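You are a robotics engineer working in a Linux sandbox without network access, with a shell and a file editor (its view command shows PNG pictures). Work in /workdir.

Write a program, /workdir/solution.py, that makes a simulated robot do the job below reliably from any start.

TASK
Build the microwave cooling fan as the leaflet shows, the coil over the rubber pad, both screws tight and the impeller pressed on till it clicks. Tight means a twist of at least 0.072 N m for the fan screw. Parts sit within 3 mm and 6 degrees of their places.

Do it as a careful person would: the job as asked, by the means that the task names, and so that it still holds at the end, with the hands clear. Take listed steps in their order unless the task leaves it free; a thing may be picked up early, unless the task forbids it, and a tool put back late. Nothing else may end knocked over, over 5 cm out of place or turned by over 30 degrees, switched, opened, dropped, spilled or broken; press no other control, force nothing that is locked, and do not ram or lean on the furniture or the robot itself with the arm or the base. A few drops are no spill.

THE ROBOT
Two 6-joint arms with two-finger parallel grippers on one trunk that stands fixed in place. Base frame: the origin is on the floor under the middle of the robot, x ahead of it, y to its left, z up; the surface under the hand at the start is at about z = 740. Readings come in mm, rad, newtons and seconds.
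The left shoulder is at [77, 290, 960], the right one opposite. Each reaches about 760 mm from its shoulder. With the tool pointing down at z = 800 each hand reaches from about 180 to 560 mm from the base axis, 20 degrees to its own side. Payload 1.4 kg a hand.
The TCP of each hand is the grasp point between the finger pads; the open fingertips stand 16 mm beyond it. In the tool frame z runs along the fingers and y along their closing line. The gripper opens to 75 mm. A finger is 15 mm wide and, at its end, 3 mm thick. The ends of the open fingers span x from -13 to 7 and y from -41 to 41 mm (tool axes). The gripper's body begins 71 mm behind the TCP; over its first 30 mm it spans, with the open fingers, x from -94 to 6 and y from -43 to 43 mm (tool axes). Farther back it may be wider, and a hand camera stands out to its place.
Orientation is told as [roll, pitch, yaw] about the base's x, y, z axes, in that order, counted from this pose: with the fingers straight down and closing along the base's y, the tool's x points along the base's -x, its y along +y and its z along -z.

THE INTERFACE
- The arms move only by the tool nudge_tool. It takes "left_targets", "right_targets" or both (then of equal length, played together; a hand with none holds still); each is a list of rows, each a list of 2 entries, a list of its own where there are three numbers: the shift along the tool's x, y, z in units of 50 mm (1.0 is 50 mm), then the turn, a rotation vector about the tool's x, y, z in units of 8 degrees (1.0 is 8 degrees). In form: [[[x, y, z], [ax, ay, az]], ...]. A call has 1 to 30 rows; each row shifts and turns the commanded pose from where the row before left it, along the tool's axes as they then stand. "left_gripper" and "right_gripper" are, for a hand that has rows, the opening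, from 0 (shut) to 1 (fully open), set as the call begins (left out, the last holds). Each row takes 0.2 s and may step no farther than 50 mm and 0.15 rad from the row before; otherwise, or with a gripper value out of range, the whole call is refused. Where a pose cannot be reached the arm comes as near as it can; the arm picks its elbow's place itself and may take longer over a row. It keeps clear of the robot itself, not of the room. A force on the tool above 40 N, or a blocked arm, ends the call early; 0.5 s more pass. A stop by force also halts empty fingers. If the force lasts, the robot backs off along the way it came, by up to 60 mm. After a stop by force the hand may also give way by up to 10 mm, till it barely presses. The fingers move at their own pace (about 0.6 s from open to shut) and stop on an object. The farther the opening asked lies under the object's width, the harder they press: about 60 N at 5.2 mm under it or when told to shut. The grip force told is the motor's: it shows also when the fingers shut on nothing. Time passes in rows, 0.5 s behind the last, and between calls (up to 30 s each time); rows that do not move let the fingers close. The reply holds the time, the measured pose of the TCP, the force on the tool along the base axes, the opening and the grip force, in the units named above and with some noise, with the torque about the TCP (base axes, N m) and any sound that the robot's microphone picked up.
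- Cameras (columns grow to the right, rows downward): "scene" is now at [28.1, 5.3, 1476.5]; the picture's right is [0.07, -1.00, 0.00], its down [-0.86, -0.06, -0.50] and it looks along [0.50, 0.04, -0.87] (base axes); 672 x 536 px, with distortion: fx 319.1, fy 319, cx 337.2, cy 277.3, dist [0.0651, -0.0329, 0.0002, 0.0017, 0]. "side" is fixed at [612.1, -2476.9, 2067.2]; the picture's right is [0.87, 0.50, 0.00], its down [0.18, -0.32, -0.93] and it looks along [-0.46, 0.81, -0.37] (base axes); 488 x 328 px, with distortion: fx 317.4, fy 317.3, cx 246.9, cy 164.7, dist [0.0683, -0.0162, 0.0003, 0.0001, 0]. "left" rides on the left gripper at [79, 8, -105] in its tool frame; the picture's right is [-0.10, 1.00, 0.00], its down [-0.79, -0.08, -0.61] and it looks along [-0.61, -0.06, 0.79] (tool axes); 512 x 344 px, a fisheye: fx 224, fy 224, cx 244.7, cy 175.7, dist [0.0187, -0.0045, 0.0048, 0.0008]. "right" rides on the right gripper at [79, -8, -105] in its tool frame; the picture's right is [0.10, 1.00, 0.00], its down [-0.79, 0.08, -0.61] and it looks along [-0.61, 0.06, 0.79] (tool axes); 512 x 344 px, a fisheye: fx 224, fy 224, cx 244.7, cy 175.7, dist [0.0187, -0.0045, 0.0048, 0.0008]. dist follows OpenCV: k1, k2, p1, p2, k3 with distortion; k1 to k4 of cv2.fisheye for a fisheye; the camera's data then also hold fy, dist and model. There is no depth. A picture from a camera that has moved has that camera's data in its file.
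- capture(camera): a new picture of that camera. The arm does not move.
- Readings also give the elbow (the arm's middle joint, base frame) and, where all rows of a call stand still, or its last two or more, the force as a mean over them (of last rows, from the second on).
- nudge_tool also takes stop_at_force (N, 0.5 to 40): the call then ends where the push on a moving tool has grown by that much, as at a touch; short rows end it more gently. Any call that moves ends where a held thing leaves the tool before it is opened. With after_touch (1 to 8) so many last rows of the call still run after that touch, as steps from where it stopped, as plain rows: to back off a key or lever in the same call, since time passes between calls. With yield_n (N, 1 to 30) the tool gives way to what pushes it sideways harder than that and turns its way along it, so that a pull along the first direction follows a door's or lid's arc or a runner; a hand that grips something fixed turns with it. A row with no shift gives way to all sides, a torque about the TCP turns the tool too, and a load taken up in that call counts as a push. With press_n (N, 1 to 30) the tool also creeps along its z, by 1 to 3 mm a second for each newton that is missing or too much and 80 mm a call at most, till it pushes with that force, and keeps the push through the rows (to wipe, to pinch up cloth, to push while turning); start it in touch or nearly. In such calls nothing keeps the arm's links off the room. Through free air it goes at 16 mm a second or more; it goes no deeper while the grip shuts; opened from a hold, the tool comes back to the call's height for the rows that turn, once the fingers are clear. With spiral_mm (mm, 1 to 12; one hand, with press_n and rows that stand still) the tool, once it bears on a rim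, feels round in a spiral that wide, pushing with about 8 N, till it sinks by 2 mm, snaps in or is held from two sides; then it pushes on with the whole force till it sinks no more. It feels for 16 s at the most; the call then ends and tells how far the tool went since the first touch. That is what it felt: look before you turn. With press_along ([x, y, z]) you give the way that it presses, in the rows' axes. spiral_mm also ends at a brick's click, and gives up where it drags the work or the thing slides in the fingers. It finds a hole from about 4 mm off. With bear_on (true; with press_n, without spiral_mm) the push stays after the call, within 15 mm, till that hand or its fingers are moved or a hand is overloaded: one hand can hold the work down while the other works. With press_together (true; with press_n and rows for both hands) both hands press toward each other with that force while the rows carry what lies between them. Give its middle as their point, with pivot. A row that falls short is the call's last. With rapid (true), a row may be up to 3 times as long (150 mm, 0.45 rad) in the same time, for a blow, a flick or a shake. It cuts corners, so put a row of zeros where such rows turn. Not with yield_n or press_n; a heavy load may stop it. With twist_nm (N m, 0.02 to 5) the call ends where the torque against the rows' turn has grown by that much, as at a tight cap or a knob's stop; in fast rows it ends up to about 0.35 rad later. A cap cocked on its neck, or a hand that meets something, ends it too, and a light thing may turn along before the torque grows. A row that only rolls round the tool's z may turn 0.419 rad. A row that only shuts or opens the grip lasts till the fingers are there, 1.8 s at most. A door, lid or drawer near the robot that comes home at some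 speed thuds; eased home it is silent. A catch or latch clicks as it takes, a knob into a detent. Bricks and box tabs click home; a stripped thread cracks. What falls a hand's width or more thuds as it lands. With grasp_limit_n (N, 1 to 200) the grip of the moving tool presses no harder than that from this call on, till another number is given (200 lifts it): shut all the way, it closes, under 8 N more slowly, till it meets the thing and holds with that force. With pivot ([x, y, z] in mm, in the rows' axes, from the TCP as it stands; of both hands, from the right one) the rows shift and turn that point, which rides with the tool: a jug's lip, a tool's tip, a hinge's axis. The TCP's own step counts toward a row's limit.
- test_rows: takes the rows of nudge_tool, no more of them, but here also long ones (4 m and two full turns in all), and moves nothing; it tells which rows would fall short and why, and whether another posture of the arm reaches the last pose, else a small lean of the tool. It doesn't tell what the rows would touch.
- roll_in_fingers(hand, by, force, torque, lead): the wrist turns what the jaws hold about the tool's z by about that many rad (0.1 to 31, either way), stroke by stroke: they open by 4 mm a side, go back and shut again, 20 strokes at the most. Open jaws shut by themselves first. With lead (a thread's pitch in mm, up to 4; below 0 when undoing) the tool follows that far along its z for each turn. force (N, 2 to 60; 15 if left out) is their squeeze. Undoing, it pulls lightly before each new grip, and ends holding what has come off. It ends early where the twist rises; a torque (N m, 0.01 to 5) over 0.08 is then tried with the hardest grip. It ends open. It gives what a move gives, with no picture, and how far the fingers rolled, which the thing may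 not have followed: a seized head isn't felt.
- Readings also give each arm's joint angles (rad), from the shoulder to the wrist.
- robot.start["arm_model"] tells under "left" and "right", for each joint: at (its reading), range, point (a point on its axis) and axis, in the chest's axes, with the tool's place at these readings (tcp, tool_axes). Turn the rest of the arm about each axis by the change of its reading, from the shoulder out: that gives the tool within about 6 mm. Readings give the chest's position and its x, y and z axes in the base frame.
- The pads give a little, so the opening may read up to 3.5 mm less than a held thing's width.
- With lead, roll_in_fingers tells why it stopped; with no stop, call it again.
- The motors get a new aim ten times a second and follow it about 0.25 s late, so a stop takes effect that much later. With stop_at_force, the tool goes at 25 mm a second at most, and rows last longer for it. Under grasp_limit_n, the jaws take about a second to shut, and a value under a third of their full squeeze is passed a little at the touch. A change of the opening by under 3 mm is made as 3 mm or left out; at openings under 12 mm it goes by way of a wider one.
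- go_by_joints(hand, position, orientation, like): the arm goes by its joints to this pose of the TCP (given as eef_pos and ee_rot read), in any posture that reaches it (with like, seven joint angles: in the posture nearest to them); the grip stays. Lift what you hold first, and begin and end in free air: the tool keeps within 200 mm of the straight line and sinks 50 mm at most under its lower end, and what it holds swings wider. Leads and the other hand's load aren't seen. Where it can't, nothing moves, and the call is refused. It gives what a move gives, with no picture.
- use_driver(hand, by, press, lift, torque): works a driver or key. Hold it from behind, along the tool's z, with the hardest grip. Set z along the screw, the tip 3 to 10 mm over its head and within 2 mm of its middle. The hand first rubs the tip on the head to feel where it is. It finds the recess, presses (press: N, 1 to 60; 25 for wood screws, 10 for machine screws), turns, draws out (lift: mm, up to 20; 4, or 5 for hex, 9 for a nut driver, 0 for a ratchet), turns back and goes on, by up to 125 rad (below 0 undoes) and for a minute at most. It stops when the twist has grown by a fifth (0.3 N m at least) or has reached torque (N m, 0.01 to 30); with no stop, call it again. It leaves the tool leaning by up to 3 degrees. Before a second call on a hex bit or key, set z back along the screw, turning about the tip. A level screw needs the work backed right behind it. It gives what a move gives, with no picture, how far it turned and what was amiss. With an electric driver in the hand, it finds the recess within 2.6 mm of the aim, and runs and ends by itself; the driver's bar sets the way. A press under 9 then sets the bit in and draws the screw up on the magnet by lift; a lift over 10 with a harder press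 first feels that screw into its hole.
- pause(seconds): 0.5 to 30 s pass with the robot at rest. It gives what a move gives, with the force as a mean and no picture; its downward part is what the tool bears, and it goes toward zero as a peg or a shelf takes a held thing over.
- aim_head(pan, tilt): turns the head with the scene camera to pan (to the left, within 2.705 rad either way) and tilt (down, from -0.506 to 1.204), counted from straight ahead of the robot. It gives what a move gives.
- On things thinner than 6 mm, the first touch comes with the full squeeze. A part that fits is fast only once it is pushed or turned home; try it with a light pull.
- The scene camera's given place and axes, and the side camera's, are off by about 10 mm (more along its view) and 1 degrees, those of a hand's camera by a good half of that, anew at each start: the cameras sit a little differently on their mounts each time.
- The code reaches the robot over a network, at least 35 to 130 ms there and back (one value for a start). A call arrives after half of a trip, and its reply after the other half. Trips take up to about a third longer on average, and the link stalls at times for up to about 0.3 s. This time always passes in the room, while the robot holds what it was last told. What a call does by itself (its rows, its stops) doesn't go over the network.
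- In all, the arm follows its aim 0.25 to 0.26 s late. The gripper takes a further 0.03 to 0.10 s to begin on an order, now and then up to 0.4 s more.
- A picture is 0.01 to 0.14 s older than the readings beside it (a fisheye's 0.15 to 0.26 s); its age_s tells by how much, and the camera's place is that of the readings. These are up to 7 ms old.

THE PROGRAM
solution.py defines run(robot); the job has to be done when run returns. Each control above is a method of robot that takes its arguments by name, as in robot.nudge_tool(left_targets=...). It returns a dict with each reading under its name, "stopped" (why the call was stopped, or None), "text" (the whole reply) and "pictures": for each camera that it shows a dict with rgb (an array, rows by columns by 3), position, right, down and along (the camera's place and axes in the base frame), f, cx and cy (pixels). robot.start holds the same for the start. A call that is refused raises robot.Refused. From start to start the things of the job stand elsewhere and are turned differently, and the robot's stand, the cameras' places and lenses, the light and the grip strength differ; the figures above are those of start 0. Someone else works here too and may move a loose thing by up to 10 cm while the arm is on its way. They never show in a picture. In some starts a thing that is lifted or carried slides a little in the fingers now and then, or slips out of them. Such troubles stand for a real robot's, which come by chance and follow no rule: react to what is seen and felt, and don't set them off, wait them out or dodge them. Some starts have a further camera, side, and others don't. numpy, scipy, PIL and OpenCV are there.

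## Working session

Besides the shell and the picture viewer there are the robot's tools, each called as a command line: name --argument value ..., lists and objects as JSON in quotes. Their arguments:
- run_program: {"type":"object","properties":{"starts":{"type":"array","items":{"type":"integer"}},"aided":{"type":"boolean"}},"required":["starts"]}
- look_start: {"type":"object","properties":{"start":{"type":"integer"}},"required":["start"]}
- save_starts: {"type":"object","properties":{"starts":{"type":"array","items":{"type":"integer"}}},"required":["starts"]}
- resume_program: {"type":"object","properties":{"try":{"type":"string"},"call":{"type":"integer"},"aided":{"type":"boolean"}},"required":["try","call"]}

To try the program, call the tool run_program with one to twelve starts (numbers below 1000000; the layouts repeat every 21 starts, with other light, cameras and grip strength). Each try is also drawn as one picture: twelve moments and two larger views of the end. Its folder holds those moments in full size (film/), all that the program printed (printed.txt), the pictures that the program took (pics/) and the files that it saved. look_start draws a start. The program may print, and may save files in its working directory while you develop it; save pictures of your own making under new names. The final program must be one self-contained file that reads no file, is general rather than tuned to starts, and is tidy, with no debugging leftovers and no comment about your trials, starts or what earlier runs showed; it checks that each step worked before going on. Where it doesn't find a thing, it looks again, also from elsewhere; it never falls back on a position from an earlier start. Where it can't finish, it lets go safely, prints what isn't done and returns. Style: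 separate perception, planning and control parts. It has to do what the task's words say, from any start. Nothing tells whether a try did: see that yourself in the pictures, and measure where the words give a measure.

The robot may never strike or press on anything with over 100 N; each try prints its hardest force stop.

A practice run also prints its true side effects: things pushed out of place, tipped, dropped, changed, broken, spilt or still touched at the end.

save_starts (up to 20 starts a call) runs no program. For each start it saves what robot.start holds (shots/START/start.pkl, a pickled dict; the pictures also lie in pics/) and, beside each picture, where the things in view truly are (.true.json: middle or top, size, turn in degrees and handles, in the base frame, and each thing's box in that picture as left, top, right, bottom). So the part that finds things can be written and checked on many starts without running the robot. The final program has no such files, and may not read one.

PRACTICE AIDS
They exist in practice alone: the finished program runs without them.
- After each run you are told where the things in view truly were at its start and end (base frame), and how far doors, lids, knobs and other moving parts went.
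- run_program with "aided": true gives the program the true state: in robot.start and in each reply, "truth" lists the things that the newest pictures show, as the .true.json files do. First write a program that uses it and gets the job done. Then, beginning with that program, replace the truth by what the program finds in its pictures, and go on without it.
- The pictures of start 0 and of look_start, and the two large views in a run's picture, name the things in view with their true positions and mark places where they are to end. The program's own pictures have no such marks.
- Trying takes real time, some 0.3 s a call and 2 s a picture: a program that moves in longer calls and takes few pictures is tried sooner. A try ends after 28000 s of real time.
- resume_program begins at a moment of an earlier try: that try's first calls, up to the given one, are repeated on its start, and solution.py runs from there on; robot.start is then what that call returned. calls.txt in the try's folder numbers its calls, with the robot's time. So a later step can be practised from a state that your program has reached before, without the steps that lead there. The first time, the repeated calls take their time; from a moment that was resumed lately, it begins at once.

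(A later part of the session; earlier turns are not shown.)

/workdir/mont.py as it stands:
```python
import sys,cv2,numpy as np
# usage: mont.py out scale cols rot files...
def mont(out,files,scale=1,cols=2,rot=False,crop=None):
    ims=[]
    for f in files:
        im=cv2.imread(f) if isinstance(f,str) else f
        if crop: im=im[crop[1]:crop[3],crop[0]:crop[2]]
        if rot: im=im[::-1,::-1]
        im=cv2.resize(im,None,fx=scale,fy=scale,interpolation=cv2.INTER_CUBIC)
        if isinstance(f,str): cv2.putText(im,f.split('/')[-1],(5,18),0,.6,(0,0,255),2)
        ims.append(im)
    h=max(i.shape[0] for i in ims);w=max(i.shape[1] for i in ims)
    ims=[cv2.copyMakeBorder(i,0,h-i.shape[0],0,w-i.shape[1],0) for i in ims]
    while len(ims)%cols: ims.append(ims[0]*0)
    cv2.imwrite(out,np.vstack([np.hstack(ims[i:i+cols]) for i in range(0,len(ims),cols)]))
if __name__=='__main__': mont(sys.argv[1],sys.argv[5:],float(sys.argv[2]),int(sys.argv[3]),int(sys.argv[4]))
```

```bash
cd /workdir && cat dev/lib0.py dev/vis0.py dev/calib.py && ls dev runs v
```

```text
import time, pickle, json
import numpy as np, cv2
from scipy.spatial.transform import Rotation as Rot
R0=np.diag([-1.,1,-1])
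def rpy2R(r): return Rot.from_euler('xyz',r).as_matrix()@R0
def R2rpy(R): return Rot.from_matrix(R@R0).as_euler('xyz')
class Bot:
    def __init__(s,robot):
        s.r=robot; s.last=robot.start; s.log=[]
        s.cmd={h:s.pose(h) for h in('left','right')}
    def pose(s,h): return np.array(s.last[h+'_eef_pos'],float), rpy2R(s.last[h+'_ee_rot'])
    def call(s,name,**k):
        t=time.time()
        r=getattr(s.r,name)(**k)
        rec=dict(name=name,args=k,reply={a:b for a,b in r.items() if a!='pictures'},cmd=dict(s.cmd),wall=time.time()-t)
        s.log.append(rec)
        if 'left_eef_pos' in r: s.last=r
        return r
    def rows(s,h,p,R,step=40,astep=.12,n=None):
        p0,Rc=s.cmd[h]
        rv=Rot.from_matrix(Rc.T@R).as_rotvec()
        n=n or max(1,int(np.ceil(max(np.linalg.norm(p-p0)/step,np.linalg.norm(rv)/astep))))
        d=(p-p0)/n; dR=Rot.from_rotvec(rv/n).as_matrix(); out=[]
        for i in range(n):
            out.append([(Rc.T@d/50).tolist(),(rv/n/np.radians(8)).tolist()]); Rc=Rc@dR
        return out
    def move(s,h,p,R=None,grip=None,still=0,step=40,astep=.12,n=None,**k):
        p=np.array(p,float); R=s.cmd[h][1] if R is None else R
        rows=s.rows(h,p,R,step,astep,n)+[[[0,0,0],[0,0,0]]]*still
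        if grip is not None: k[h+'_gripper']=grip
        s.cmd[h]=(p,R)
        for i in range(0,len(rows),30):
            r=s.call('nudge_tool',**{h+'_targets':rows[i:i+30]},**k)
        return r
    def shot(s,cam):
        r=s.call('capture',camera=cam)
        s.log[-1]['pic']=dict(r['pictures'][cam])
        return r
    def save(s,n='log.pkl'): pickle.dump(s.log,open(n,'wb'))
def T(R=None,p=None):
    M=np.eye(4)
    if R is not None: M[:3,:3]=R
    if p is not None: M[:3,3]=p
    return M
def inv(M): return T(M[:3,:3].T,-M[:3,:3].T@M[:3,3])
def app(M,X): return np.asarray(X)@M[:3,:3].T+M[:3,3]
def rot(v): return cv2.Rodrigues(np.asarray(v,float))[0]
def logR(R): return Rot.from_matrix(R).as_rotvec()
def Rz(a): return rot([0,0,a])
def unit(v): return v/np.maximum(np.linalg.norm(v,axis=-1,keepdims=True),1e-12)
def expT(d): return T(rot(d[3:]),d[:3])
class View:
    def __init__(s,pic):
        s.rgb=pic['rgb']; s.f=np.array([pic['f'],pic['fy']]); s.c=np.array([pic['cx'],pic['cy']]); s.k=np.array(pic['dist'])
        s.T=T(Rot.from_matrix(np.array([pic['right'],pic['down'],pic['along']]).T).as_matrix(),pic['position'])
        s.img=cv2.GaussianBlur(s.rgb.astype(np.float32),(0,0),.6)
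        s.ok=np.ones(s.rgb.shape[:2],np.uint8)
        h,w=s.ok.shape; yy,xx=np.mgrid[:h,:w]; s.ok[np.hypot(xx-s.c[0],yy-s.c[1])>250]=0; s.ok[:3]=0;s.ok[-3:]=0;s.ok[:,:3]=0;s.ok[:,-3:]=0
    def project(s,X):
        r=np.maximum(np.hypot(X[...,0],X[...,1]),1e-9); t=np.arctan2(r,X[...,2]); t2=t*t; k=s.k
        d=t*(1+t2*(k[0]+t2*(k[1]+t2*(k[2]+t2*k[3]))))
        return X[...,:2]*(d/r)[...,None]*s.f+s.c
    def rays(s,px):
        m=(np.asarray(px,float)-s.c)/s.f; d=np.maximum(np.linalg.norm(m,axis=-1),1e-9); t=d.copy(); k=s.k
        for _ in range(8):
            t2=t*t; t=d/(1+t2*(k[0]+t2*(k[1]+t2*(k[2]+t2*k[3]))))
        return np.concatenate([m*(np.sin(t)/d)[...,None],np.cos(t)[...,None]],-1)
    def sample(s,px,img=None):
        px=px.astype(np.float32)
        return cv2.remap(s.img if img is None else img,px[...,0],px[...,1],cv2.INTER_CUBIC,borderMode=cv2.BORDER_REPLICATE)
    def usable(s,px):
        i=np.clip(np.rint(px).astype(int),0,np.array(s.ok.shape[::-1])-1)
        return s.ok[i[...,1],i[...,0]]>0
class Model:
    def __init__(s): s.P=[];s.D=[];s.boxes=[];s.cyls=[];s.sil=[];s.tag=[]
    def line(s,a,b,n,tag=''):
        a=np.array(a,float);b=np.array(b,float); u=(np.arange(n)+.5)/n
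        s.P.append(a+u[:,None]*(b-a)); s.D.append(np.tile(unit(b-a),(n,1))); s.tag+=[tag]*n
    def circle(s,x,y,z,r,n=20,tag='',a0=0,a1=2*np.pi):
        a=a0+(np.arange(n)+.5)/n*(a1-a0)
        s.P.append(np.c_[x+r*np.cos(a),y+r*np.sin(a),np.full(n,z)]); s.D.append(np.c_[-np.sin(a),np.cos(a),np.zeros(n)]); s.tag+=[tag]*n
    def rect(s,x0,x1,y0,y1,z,n,r=0,tag=''):
        s.line([x0+r,y0,z],[x1-r,y0,z],n[0],tag);s.line([x1-r,y1,z],[x0+r,y1,z],n[0],tag);s.line([x1,y0+r,z],[x1,y1-r,z],n[1],tag);s.line([x0,y1-r,z],[x0,y0+r,z],n[1],tag)
    def box(s,x0,x1,y0,y1,z0,z1,n,r=0,tag='',foot=True):
        s.boxes.append([x0,y0,z0,x1,y1,z1]); s.rect(x0,x1,y0,y1,z1,n,r,tag+'top')
        if foot: s.rect(x0,x1,y0,y1,z0,n,r,tag+'foot')
        if n[2]:
            for x in(x0,x1):
                for y in(y0,y1): s.line([x,y,z0],[x,y,z1],n[2],tag+'up')
    def cyl(s,x,y,r,z0,z1,n=16,m=4,tag='',foot=True,top=True):
        s.cyls.append([x,y,r,z0,z1]); s.sil.append((x,y,r,z0,z1,m,tag+'sil'))
        if top: s.circle(x,y,z1,r,n,tag+'top')
        if foot: s.circle(x,y,z0,r,n,tag+'foot')
    def edges(s,eye):
        P=list(s.P);D=list(s.D);tag=list(s.tag)
        for x,y,r,z0,z1,m,t in s.sil:
            d=eye[:2]-[x,y]; L=max(np.hypot(*d),r*1.01); a=np.arctan2(d[1],d[0]); b=np.arccos(r/L); z=z0+(np.arange(m)+.5)/m*(z1-z0)
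            for sg in(1,-1):
                P.append(np.c_[np.full(m,x+r*np.cos(a+sg*b)),np.full(m,y+r*np.sin(a+sg*b)),z]); D.append(np.tile([0,0,-sg*1.],(m,1))); tag+=[t]*m
        return np.vstack(P),np.vstack(D),np.array(tag)
    def hides(s,eye,P,grow=-.15):
        d=eye-P; d=np.where(np.abs(d)<1e-9,1e-9,d); hid=np.zeros(len(P),bool)
        for b in s.boxes:
            t0=(np.array(b[:3])-grow-P)/d; t1=(np.array(b[3:])+grow-P)/d
            lo=np.minimum(t0,t1).max(1); hi=np.maximum(t0,t1).min(1); hid|=(hi>np.maximum(lo,0))&(lo<1)
        for x,y,r,z0,z1 in s.cyls:
            o=P[:,:2]-[x,y]; a=(d[:,:2]**2).sum(1); b=(o*d[:,:2]).sum(1); c=(o*o).sum(1)-(r+grow)**2; q=b*b-a*c; w=np.sqrt(np.maximum(q,0))
            t0=(z0-grow-P[:,2])/d[:,2]; t1=(z1+grow-P[:,2])/d[:,2]
            lo=np.maximum((-b-w)/a,np.minimum(t0,t1)); hi=np.minimum((-b+w)/a,np.maximum(t0,t1)); hid|=(q>0)&(hi>np.maximum(lo,0))&(lo<1)
        return hid
def visible(v,model,M):
    eye=inv(M)[:3,3]; P,D,tag=model.edges(eye); X=app(M,P); px=v.project(X)
    t=v.project(app(M,P+.1*D))-px; n=unit(t)[:,::-1]*[1,-1]
    ok=~model.hides(eye,P)&v.usable(px)
    return np.flatnonzero(ok),P,px,n,tag
def measure(v,px,n,reach,sig):
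    s=np.arange(-reach-1,reach+1.01,.5); prof=v.sample(px[:,None]+s[None,:,None]*n[:,None])
    g=np.linalg.norm(prof[:,2:]-prof[:,:-2],axis=2); s=s[1:-1]
    pk=(g[:,1:-1]>=g[:,:-2])&(g[:,1:-1]>g[:,2:]); sc=np.where(pk,np.sqrt(g[:,1:-1])*np.exp(-.5*(s[1:-1]/sig)**2),0)
    i=sc.argmax(1)+1; r=np.arange(len(px)); a,b,c=g[r,i-1],g[r,i],g[r,i+1]
    off=s[i]+.25*(a-c)/np.minimum(a-2*b+c,-1e-6)
    return off,np.where(sc.max(1)>0,b,0)
def jac(v,M,P,n):
    p0=v.project(app(M,P)); Jm=np.empty((len(P),6))
    for k in range(6):
        d=np.zeros(6); d[k]=1e-2 if k<3 else 1e-4
        Jm[:,k]=((v.project(app(M@expT(d),P))-p0)*n).sum(1)/d[k]
    return Jm
def coarse(v,model,M,reach):
    i,P,px,n,_=visible(v,model,M); px=px[i];n=n[i]
    im=cv2.GaussianBlur(v.img,(0,0),1.); gx=cv2.Sobel(im,-1,1,0)/8; gy=cv2.Sobel(im,-1,0,1)/8
    s=np.arange(-reach,reach+1,1); S=np.stack(np.meshgrid(s,s),-1).reshape(-1,2)
    q=np.clip(np.rint(px).astype(int)[None]+S[:,None],0,[511,343])
    g=np.linalg.norm(gx[q[...,1],q[...,0]]*n[:,:1]+gy[q[...,1],q[...,0]]*n[:,1:],axis=2)
    sc=(g/(g+5)*v.ok[q[...,1],q[...,0]]).mean(1); k=sc.argmax(); c=px.mean(0); a,b=v.rays(np.array([c,c+S[k]]))
    return T(rot(np.cross(a,b)))@M
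def fit(v,model,M,prior=(10,10,10,.1,.1,.1),reaches=(6,4,3,2,2,1.5,1.5)):
    M0=M; W0=1/np.array(prior,float)**2
    for reach in reaches:
        i,P,px,n,tag=visible(v,model,M); P,px,n,tag=P[i],px[i],n[i],tag[i]
        off,g=measure(v,px,n,reach,reach*.7); Jm=jac(v,M,P,n); w0=g**2/(g**2+6**2)
        E=inv(M0)@M; e0=np.r_[E[:3,3],logR(E[:3,:3])]; d=np.zeros(6)
        for it in range(4):
            r=off-Jm@d; sg=max(.3,reach*.25/(1+it*.3)); w=w0/(1+(r/sg)**2)**2/sg**2/3
            H=Jm.T@(Jm*w[:,None])+np.diag(W0); d=np.linalg.solve(H,Jm.T@(w*off)-W0*e0)
        M=M@expT(d)
    r=off-Jm@d
    return M,dict(good=np.mean((np.abs(r)<.6)&(g>4)),rms=np.median(np.abs(r)),px=px+off[:,None]*n,n=n,r=r,g=g,idx=i,tag=tag,w=w,cov=np.linalg.inv(H))
def draw(v,items,scale=4,pad=12,size=None):
    pts=[]
    for model,M in items:
        i,P,px,n,_=visible(v,model,M); pts.append((px[i],n[i]))
    A=np.vstack([p for p,_ in pts]); lo=np.maximum(A.min(0)-pad,0).astype(int); hi=np.minimum(A.max(0)+pad,[512,344]).astype(int)
    if size: scale=size/(hi-lo).max()
    im=cv2.resize(np.clip(v.rgb[lo[1]:hi[1],lo[0]:hi[0],::-1]*1.3,0,255).astype(np.uint8),None,fx=scale,fy=scale,interpolation=cv2.INTER_CUBIC)
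    for (px,n),col in zip(pts,[(0,255,0),(255,0,255),(255,255,0),(0,0,255)]*4):
        for p,m in zip((px-lo+.5)*scale-.5,n):
            t=np.array([m[1],-m[0]])*2; cv2.line(im,tuple(np.rint((p-t)*8).astype(int)),tuple(np.rint((p+t)*8).astype(int)),col,1,cv2.LINE_AA,3)
    return im[::-1,::-1]
for f in('lib0','kin0','vis0'): exec(open(f'dev/{f}.py').read())
from mont import mont
np.set_printoptions(precision=2,suppress=True,linewidth=170)
def base_model(d):
    m=Model(); m.box(-70,70,-57.5,57.5,0,d['h'],(30,26,0),3,'plate',foot=False)
    for sx in(-1,1): m.cyl(sx*d['px'],d['py'],d['pr'],d['h'],d['top'],10,16,'post')
    m.box(-d['qx'],d['qx'],d['qy0'],d['qy1'],d['h'],d['qz'],(6,5,5),0,'pad')
    m.rect(-d['lx'],d['lx'],d['ly0'],d['ly1'],d['h'],(14,3),0,'label')
    return m
def bundle(views,poses,make,d,keys,iters=4,prior=(10,10,10,.1,.1,.1)):
    for it in range(iters):
        H=np.eye(len(keys))*.5;bb=np.zeros(len(keys)); m=make(d); md=[make({**d,k:d[k]+.01}) for k in keys];Q=[]
        for j,v in enumerate(views):
            M,q=fit(v,m,poses[j],prior,reaches=(3,2,1.5)); poses[j]=M; Q.append((q['good'],q['rms']))
            eye=inv(M)[:3,3]; P=m.edges(eye)[0][q['idx']]; p0=v.project(app(M,P))
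            A=np.array([((v.project(app(M,x.edges(eye)[0][q['idx']]))-p0)*q['n']).sum(1)/.01 for x in md]).T
            B=jac(v,M,P,q['n']); r=((q['px']-p0)*q['n']).sum(1); w=q['g']**2/(q['g']**2+36)/(1+(r/.7)**2)
            Hb=np.linalg.inv(B.T@(B*w[:,None])+np.diag(.1/np.array(prior)**2)); C=A.T@(B*w[:,None])
            H+=A.T@(A*w[:,None])-C@Hb@C.T; bb+=A.T@(w*r)-C@Hb@(B.T@(w*r))
        x=np.linalg.solve(H,bb)
        for k,dx in zip(keys,x): d[k]+=dx
        print(np.mean(Q,0),{k:round(float(d[k]),2) for k in keys})
    return d
def truthT(t): return T(Rz(np.radians(t['yaw'])),[t['centre'][0],t['centre'][1],740])
def base_model(d):
    m=Model(); m.box(-d['X'],d['X'],-d['Y'],d['Y'],0,d['h'],(30,26,0),3,'plate',foot=False); m.rect(-70,70,-57.5,57.5,d['z0'],(12,10),3,'foot')
    for sx in(-1,1): m.cyl(sx*d['px'],d['py'],d['pr'],d['h'],d['top'],10,16,'post'); m.circle(sx*d['px'],d['py'],d['top'],d['hr'],10,'hole')
    m.box(-d['qx'],d['qx'],d['qy0'],d['qy1'],d['h'],d['qz'],(6,5,5),0,'pad')
    m.rect(-d['lx'],d['lx'],d['ly0'],d['ly1'],d['h'],(14,3),0,'label')
    return m
dev:
calib.py
e1.py
kin0.py
lib0.py
vis0.py

runs:
002_start1
004_start0
005_start0
006_start0
006_start1
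006_start11
006_start13
007_start0
007_start7

v:
a.png
b.png
lay0.png
lay1.png
m0.png
m12.png
m16.png
m4.png
m8.png
```

View /workdir/start0/pics/000_scene.png

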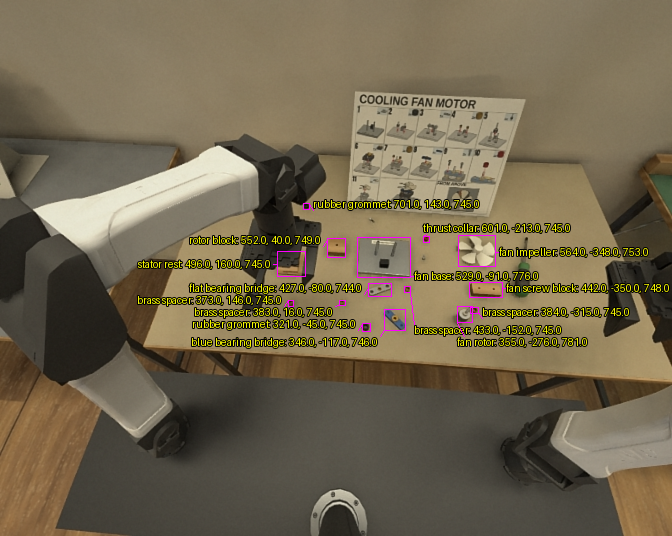

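View /workdir/v/lay0.png

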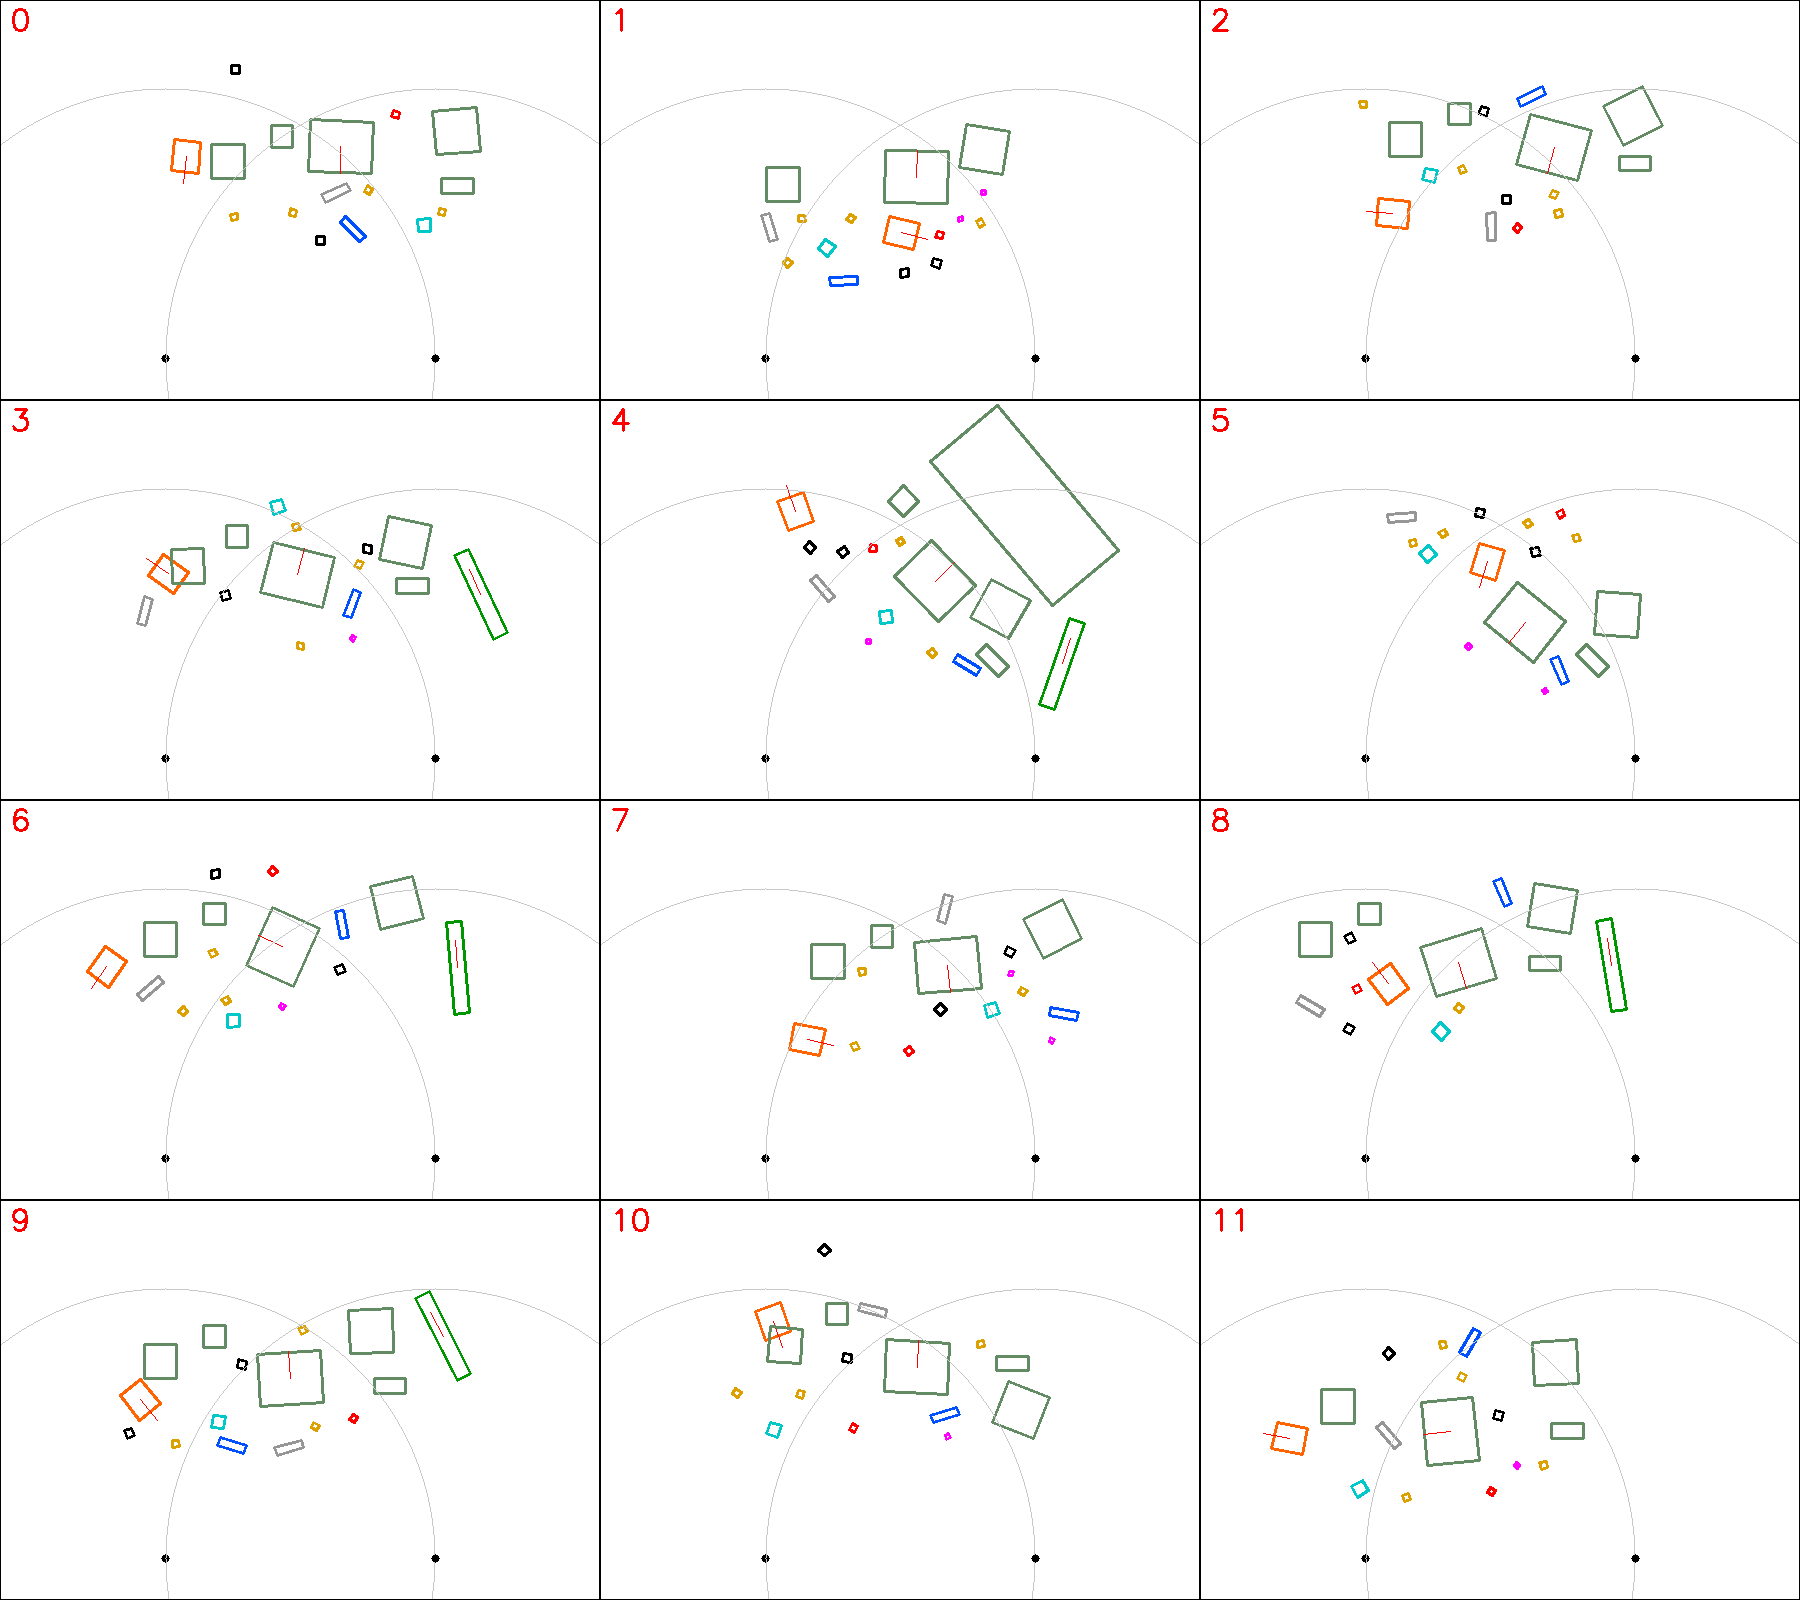

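View /workdir/v/lay1.png

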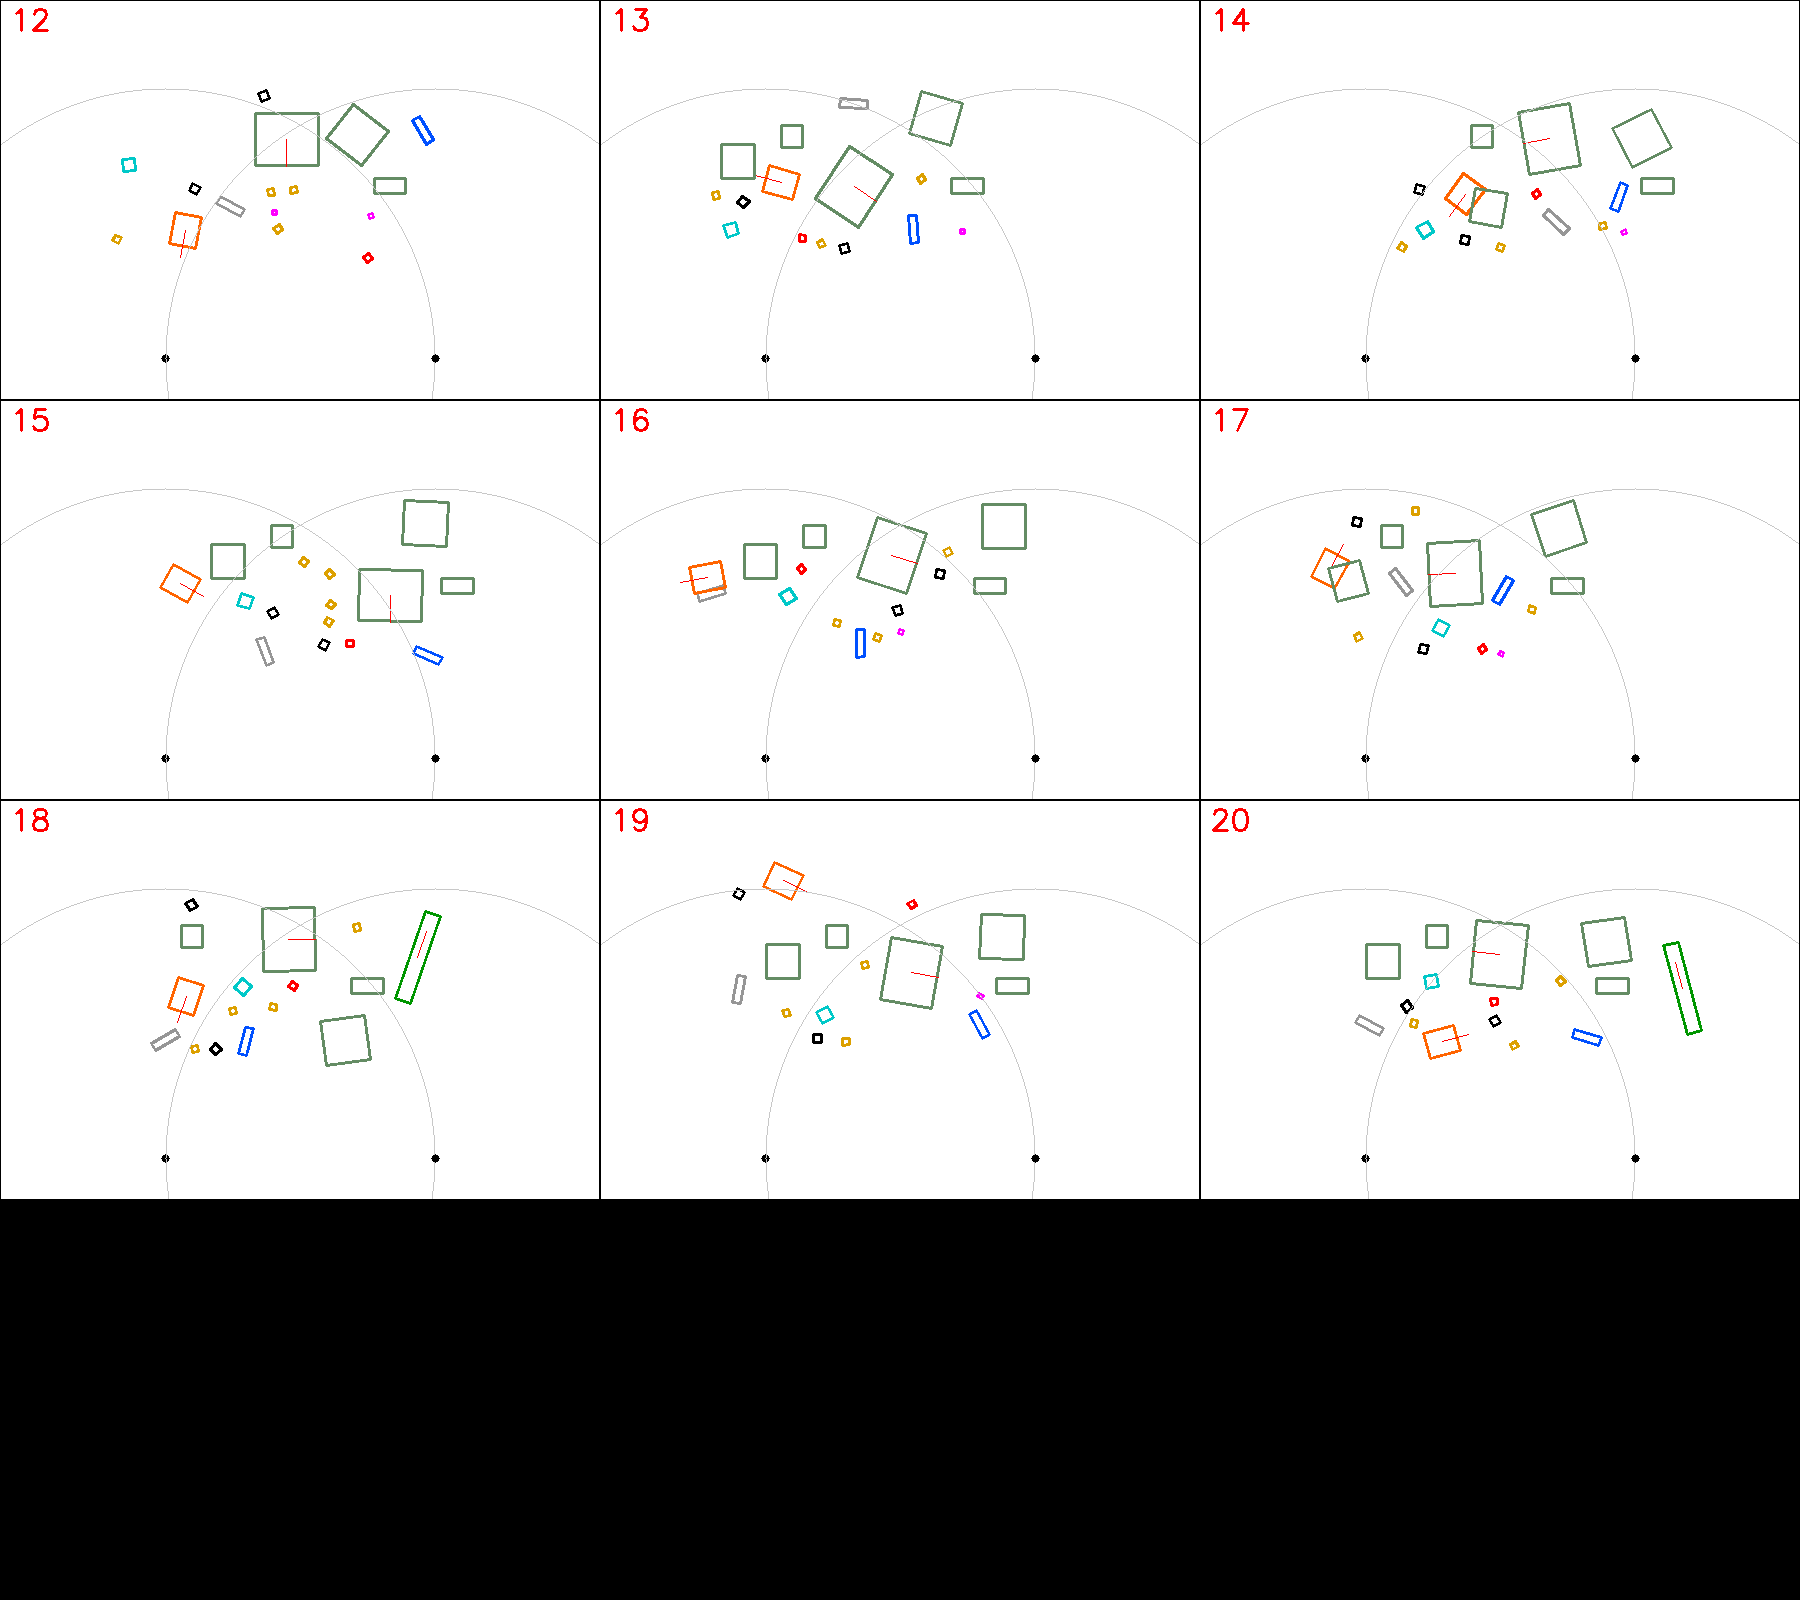

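```bash
cd /workdir && ls start0/pics runs/005_start0 runs/005_start0/pics shots/0 shots/0/pics && cat shots/0/pics/000_scene.true.json | head -c 5000; cat dev/e1.py; cat mont.py
```

```text
runs/005_start0:
calls.txt
film
film.png
log.pkl
pics
printed.txt
solution.py

runs/005_start0/pics:
000_left.json
000_left.png
000_right.json
000_right.png
000_scene.json
000_scene.png
000_side.json
000_side.png
005_right.json
005_right.png
007_right.json
007_right.png
009_right.json
009_right.png
012_right.json
012_right.png
014_right.json
014_right.png
016_right.json
016_right.png
019_right.json
019_right.png
021_right.json
021_right.png
023_right.json
023_right.png
026_right.json
026_right.png
028_right.json
028_right.png
030_right.json
030_right.png
033_right.json
033_right.png
036_right.json
036_right.png
039_right.json
039_right.png
041_right.json
041_right.png
043_right.json
043_right.png
048_left.json
048_left.png
051_left.json
051_left.png
053_left.json
053_left.png
056_left.json
056_left.png
058_left.json
058_left.png

shots/0:
pics
start.pkl

shots/0/pics:
000_left.json
000_left.png
000_left.true.json
000_right.json
000_right.png
000_right.true.json
000_scene.json
000_scene.png
000_scene.true.json
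000_side.json
000_side.png
000_side.true.json

start0/pics:
000_left.json
000_left.png
000_right.json
000_right.png
000_scene.json
000_scene.png
000_side.json
000_side.png
{"time_s": 0.0, "things": [{"name": "fan base", "centre": [529.0, -91.0, 776.0], "size": [140.0, 115.0, 72.0], "yaw": 88.0, "tilt": 0, "foot_top_z": [740.0, 812.0], "box": [357, 237, 410, 277]}, {"name": "rubber grommet", "centre": [321.0, -45.0, 745.0], "size": [18.0, 18.0, 10.0], "yaw": 178.0, "tilt": 0, "foot_top_z": [740.0, 750.0], "box": [362, 323, 370, 331]}, {"name": "brass spacer", "centre": [433.0, -152.0, 745.0], "size": [14.0, 14.0, 10.0], "yaw": -34.0, "tilt": 0, "foot_top_z": [740.0, 750.0], "box": [404, 286, 410, 292]}, {"name": "brass spacer", "centre": [373.0, 146.0, 745.0], "size": [14.0, 14.0, 10.0], "yaw": -84.0, "tilt": 0, "foot_top_z": [740.0, 750.0], "box": [288, 300, 293, 306]}, {"name": "rubber grommet", "centre": [701.0, 143.0, 745.0], "size": [18.0, 18.0, 10.0], "yaw": 179.0, "tilt": 0, "foot_top_z": [740.0, 750.0], "box": [303, 203, 309, 209]}, {"name": "brass spacer", "centre": [384.0, -315.0, 745.0], "size": [14.0, 14.0, 10.0], "yaw": 168.0, "tilt": 0, "foot_top_z": [740.0, 750.0], "box": [470, 307, 478, 313]}, {"name": "brass spacer", "centre": [383.0, 16.0, 745.0], "size": [14.0, 14.0, 10.0], "yaw": 168.0, "tilt": 0, "foot_top_z": [740.0, 750.0], "box": [339, 300, 345, 305]}, {"name": "flat bearing bridge", "centre": [427.0, -80.0, 744.0], "size": [61.0, 18.0, 8.0], "yaw": 115.0, "tilt": 0, "foot_top_z": [740.0, 748.0], "box": [368, 283, 391, 296]}, {"name": "fan rotor", "centre": [355.0, -276.0, 781.0], "size": [27.0, 27.0, 82.0], "yaw": -178.0, "tilt": 0, "foot_top_z": [740.0, 821.0], "box": [457, 306, 472, 322]}, {"name": "fan stator", "centre": [508.0, 253.0, 754.0],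 "size": [59.0, 69.0, 30.0], "yaw": 85.0, "tilt": 8, "foot_top_z": [734.0, 774.0]}, {"name": "blue bearing bridge", "centre": [346.0, -117.0, 746.0], "size": [61.0, 18.0, 12.0], "yaw": 45.0, "tilt": 0, "foot_top_z": [740.0, 752.0], "box": [384, 309, 405, 330]}, {"name": "thrust collar", "centre": [601.0, -213.0, 745.0], "size": [14.0, 14.0, 10.0], "yaw": 164.0, "tilt": 0, "foot_top_z": [740.0, 750.0], "box": [423, 236, 429, 242]}, {"name": "fan impeller", "centre": [564.0, -348.0, 753.0], "size": [97.0, 97.0, 26.0], "yaw": -85.0, "tilt": 0, "foot_top_z": [740.0, 766.0], "box": [458, 235, 495, 266]}, {"name": "stator rest", "centre": [496.0, 160.0, 745.0], "size": [72.0, 76.0, 11.0], "yaw": -90.0, "tilt": 0, "foot_top_z": [740.0, 751.0], "box": [277, 251, 305, 276]}, {"name": "fan screw block", "centre": [442.0, -350.0, 748.0], "size": [70.0, 32.0, 16.0], "yaw": -90.0, "tilt": 0, "foot_top_z": [740.0, 756.0], "box": [469, 282, 502, 297]}, {"name": "rotor block", "centre": [552.0, 40.0, 749.0], "size": [48.0, 48.0, 19.0], "yaw": -90.0, "tilt": 0, "foot_top_z": [740.0, 759.0], "box": [327, 238, 345, 257]}]}def run(robot):
    b=Bot(robot); H=('left','right'); K={h:Kin(robot.start,h) for h in H}
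    rng=np.random.default_rng(int(robot.start['left_eef_pos'][0]*10))
    b.move('left',[540,330,890],rpy2R([0,-.3,0])); b.move('right',[420,-330,890],rpy2R([0,0,0]))
    q0={h:K[h].ik(*b.cmd[h])[0] for h in H}; out=[]
    def go(tag,seq):
        k={}
        for h in H:
            rows=[]
            for dq in seq:
                p,R=K[h].fk(q0[h]+dq*1e-3); rows+=b.rows(h,p,R,n=1); b.cmd[h]=(p,R)
            k[h+'_targets']=rows
        r=b.call('nudge_tool',**k)
        m={h:(K[h].ik(np.array(r[h+'_eef_pos']),rpy2R(r[h+'_ee_rot']),q0[h],0)[0]-q0[h])*1e3 for h in H}
        out.append((tag,np.array(seq),m,{h:(np.array(r[h+'_joint angles'])[J]-q0[h])*1e3 for h in H},r['t'])); return m
    sg=np.array([1,1,-1,1,1,1.]); D=np.array([6,30,22,22,16,16.])
    go('pre',[-60*sg,-60*sg]); go('pre',[0*sg,0*sg])
    for i in range(1,26): go('up',[i*2*sg])
    go('pre',[-30*sg,-30*sg])
    for i in range(1,26): go('down',[(-30-i*2)*sg])
    for i in range(12):
        t=rng.uniform(-5,5,6); go('pre',[t-(D+15)*sg]*2); go('ramp',[t+(D-7)*sg,t+D*sg]); 
    for i in range(12):
        t=rng.uniform(-5,5,6); go('ramp2',[t-(D+15)*sg]*2+[t+(D-7)*sg,t+D*sg,t+D*sg,t])
    for i in range(14):
        t=rng.uniform(-5,5,6); go('dither',[t+(-1)**k*sg*(D*(1.9-k*.12)+6-k*.5) for k in range(10)]+[t])
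    for i in range(14):
        t=rng.uniform(-5,5,6); m=go('dither2',[t+(-1)**k*sg*(D*(1.6-k*.1)+6-k*.5) for k in range(8) for _ in range(2)]+[t])
    for i in range(24):
        a=(1+(i//2)*.12)*(-1)**i; go('pulse',[t+a*D*sg,t])
    for i in range(24):
        a=(.8+(i//2)*.08)*(-1)**i; go('pulse2',[t+a*D*sg,t+a*D*sg,t])
    pickle.dump(out,open('out.pkl','wb'))
import sys,cv2,numpy as np
# usage: mont.py out scale cols rot files...
def mont(out,files,scale=1,cols=2,rot=False,crop=None):
    ims=[]
    for f in files:
        im=cv2.imread(f) if isinstance(f,str) else f
        if crop: im=im[crop[1]:crop[3],crop[0]:crop[2]]
        if rot: im=im[::-1,::-1]
        im=cv2.resize(im,None,fx=scale,fy=scale,interpolation=cv2.INTER_CUBIC)
        if isinstance(f,str): cv2.putText(im,f.split('/')[-1],(5,18),0,.6,(0,0,255),2)
        ims.append(im)
    h=max(i.shape[0] for i in ims);w=max(i.shape[1] for i in ims)
    ims=[cv2.copyMakeBorder(i,0,h-i.shape[0],0,w-i.shape[1],0) for i in ims]
    while len(ims)%cols: ims.append(ims[0]*0)
    cv2.imwrite(out,np.vstack([np.hstack(ims[i:i+cols]) for i in range(0,len(ims),cols)]))
if __name__=='__main__': mont(sys.argv[1],sys.argv[5:],float(sys.argv[2]),int(sys.argv[3]),int(sys.argv[4]))
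```

```bash
cd /workdir && P=runs/005_start0/pics; python mont.py v/a.png 1.5 2 1 $P/012_right.png $P/019_right.png $P/026_right.png $P/033_right.png $P/051_left.png $P/056_left.png; cat runs/005_start0/printed.txt | head -30
```

```text
left [300, 350, 1000] [0, 0, 0] [ 0.5  1.9 -6.1] [0.021 0.014 0.014] [-1.31, -0.04, -2.59] None
right [450, -300, 980] [0, -0.6, 0] [-4.5  2.1  6.4] [0.009 0.006 0.016] [0.12, -0.64, 1.48] None
right [660, -300, 950] [0, -0.9, 0] [-8.6 -1.2 -2. ] [-0.004  0.027  0.016] [-5.93, -0.31, -1.13] None
right [700, -300, 1020] [0, -1.3, 0] [  0.6  -1.3 -19.6] [-0.037  0.045  0.047] [7.27, -0.68, 0.7] None
right [640, -300, 860] [0, -0.7, 0] [-0.5 -1.3  5.7] [ 0.004 -0.024  0.009] [-7.29, -0.2, -0.84] None
right [640, -200, 860] [0, -0.7, 0] [0.3 3.5 8.1] [ 0.012 -0.024  0.021] [-7.97, -1.42, -0.58] None
right [700, -200, 1020] [0, -1.3, 0] [  0.5   3.5 -21. ] [ 0.035  0.047 -0.023] [7.69, 1.1, 0.55] None
right [660, -200, 950] [0, -0.9, 0] [-0.9 -2.5  9. ] [-0.024 -0.03   0.017] [-7.09, -1.81, -1.68] None
right [660, -90, 950] [0, -0.9, 0.1] [-1.3  4.3  7.7] [ 0.011 -0.025  0.015] [-8.54, -3.28, -2.14] None
right [700, -90, 1020] [0, -1.3, 0.1] [ -0.7   7.5 -23.8] [0.009 0.048 0.012] [8.51, 3.86, 0.77] None
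right [640, -90, 860] [0, -0.7, 0.1] [ 0.6 -0.9  5. ] [-0.021 -0.023  0.022] [-8.34, -3.27, -1.21] None
right [500, -200, 900] [0, -0.4, 0] [ 9.1  0.6 -8.1] [-0.012 -0.01   0.007] [5.6, 1.51, -0.08] None
right [545, -100, 850] [0, -0.4, 0.4] [ 0.  -4.   5.8] [-0.009 -0.021 -0.016] [-6.76, -2.71, -0.81] None
right [470, -90, 800] [0, -0.3, 0.4] [ -4.6  -2.8 -11.5] [0.002 0.04  0.016] [5.84, 2.41, -1.82] None
right [390, -120, 790] [0, 0, 0.4] [  4.8  -2.  -10.7] [-0.01  -0.004  0.007] [4.86, 2.01, -2.26] None
right [400, -200, 870] [0, 0, 0.0] [ -1.1  -1.5 -11.9] [-0.014  0.008  0.017] [1.93, 0.2, -1.3] None
right [410, -276, 860] [0, 0, 0.0] [-2.5 -1.7 -4. ] [-0.01   0.017 -0.017] [4.12, -0.43, 0.31] None
right [600, -350, 820] [0, -0.35, 0.0] [-7.5  0.6  6.2] [-0.01   0.013 -0.01 ] [-7.77, 1.1, -0.02] None
right [560, -450, 820] [0, -0.35, 0.0] [ -8.8   0.3 -18. ] [ 0.003  0.053 -0.023] [7.92, -2.51, -0.4] None
right [560, -200, 790] [0, -0.35, 0.0] [-10.5   3.4  -1.5] [0.005 0.031 0.023] [-4.87, -0.39, 0.2] None
right [560, -200, 900] [0, -0.35, 0.0] [ -0.4   5.3 -14.6] [0.009 0.017 0.021] [-0.7, -0.15, -1.86] None
right [350, -350, 950] [0, 0, 0.0] [ 7.9 -1.  -5.8] [-0.016 -0.011 -0.012] [4.48, -0.56, 0.81] None
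left [540, 250, 820] [0, -0.3, 0] [-6.   1.8  4.1] [-0.009  0.019 -0.009] [-5.77, 1.07, -0.04] None
left [540, 160, 800] [0, -0.3, 0] [-5.1 -0.8  5.4] [-0.014  0.007 -0.016] [-6.6, 2.0, 0.07] None
left [520, 220, 810] [0, -0.3, -1] [  4.2  -0.5 -11.3] [0.014 0.016 0.009] [5.79, -1.48, -1.67] None
left [400, 146, 775] [0, 0, 0] [ 3.9 -1.9 -6.9] [-0.019  0.002 -0.01 ] [4.93, -1.6, -1.71] None
left [400, 146, 900] [0, 0, 0] [ -2.6   1.3 -13.1] [-0.009  0.028 -0.005] [-0.3, 0.15, -1.84] None
```

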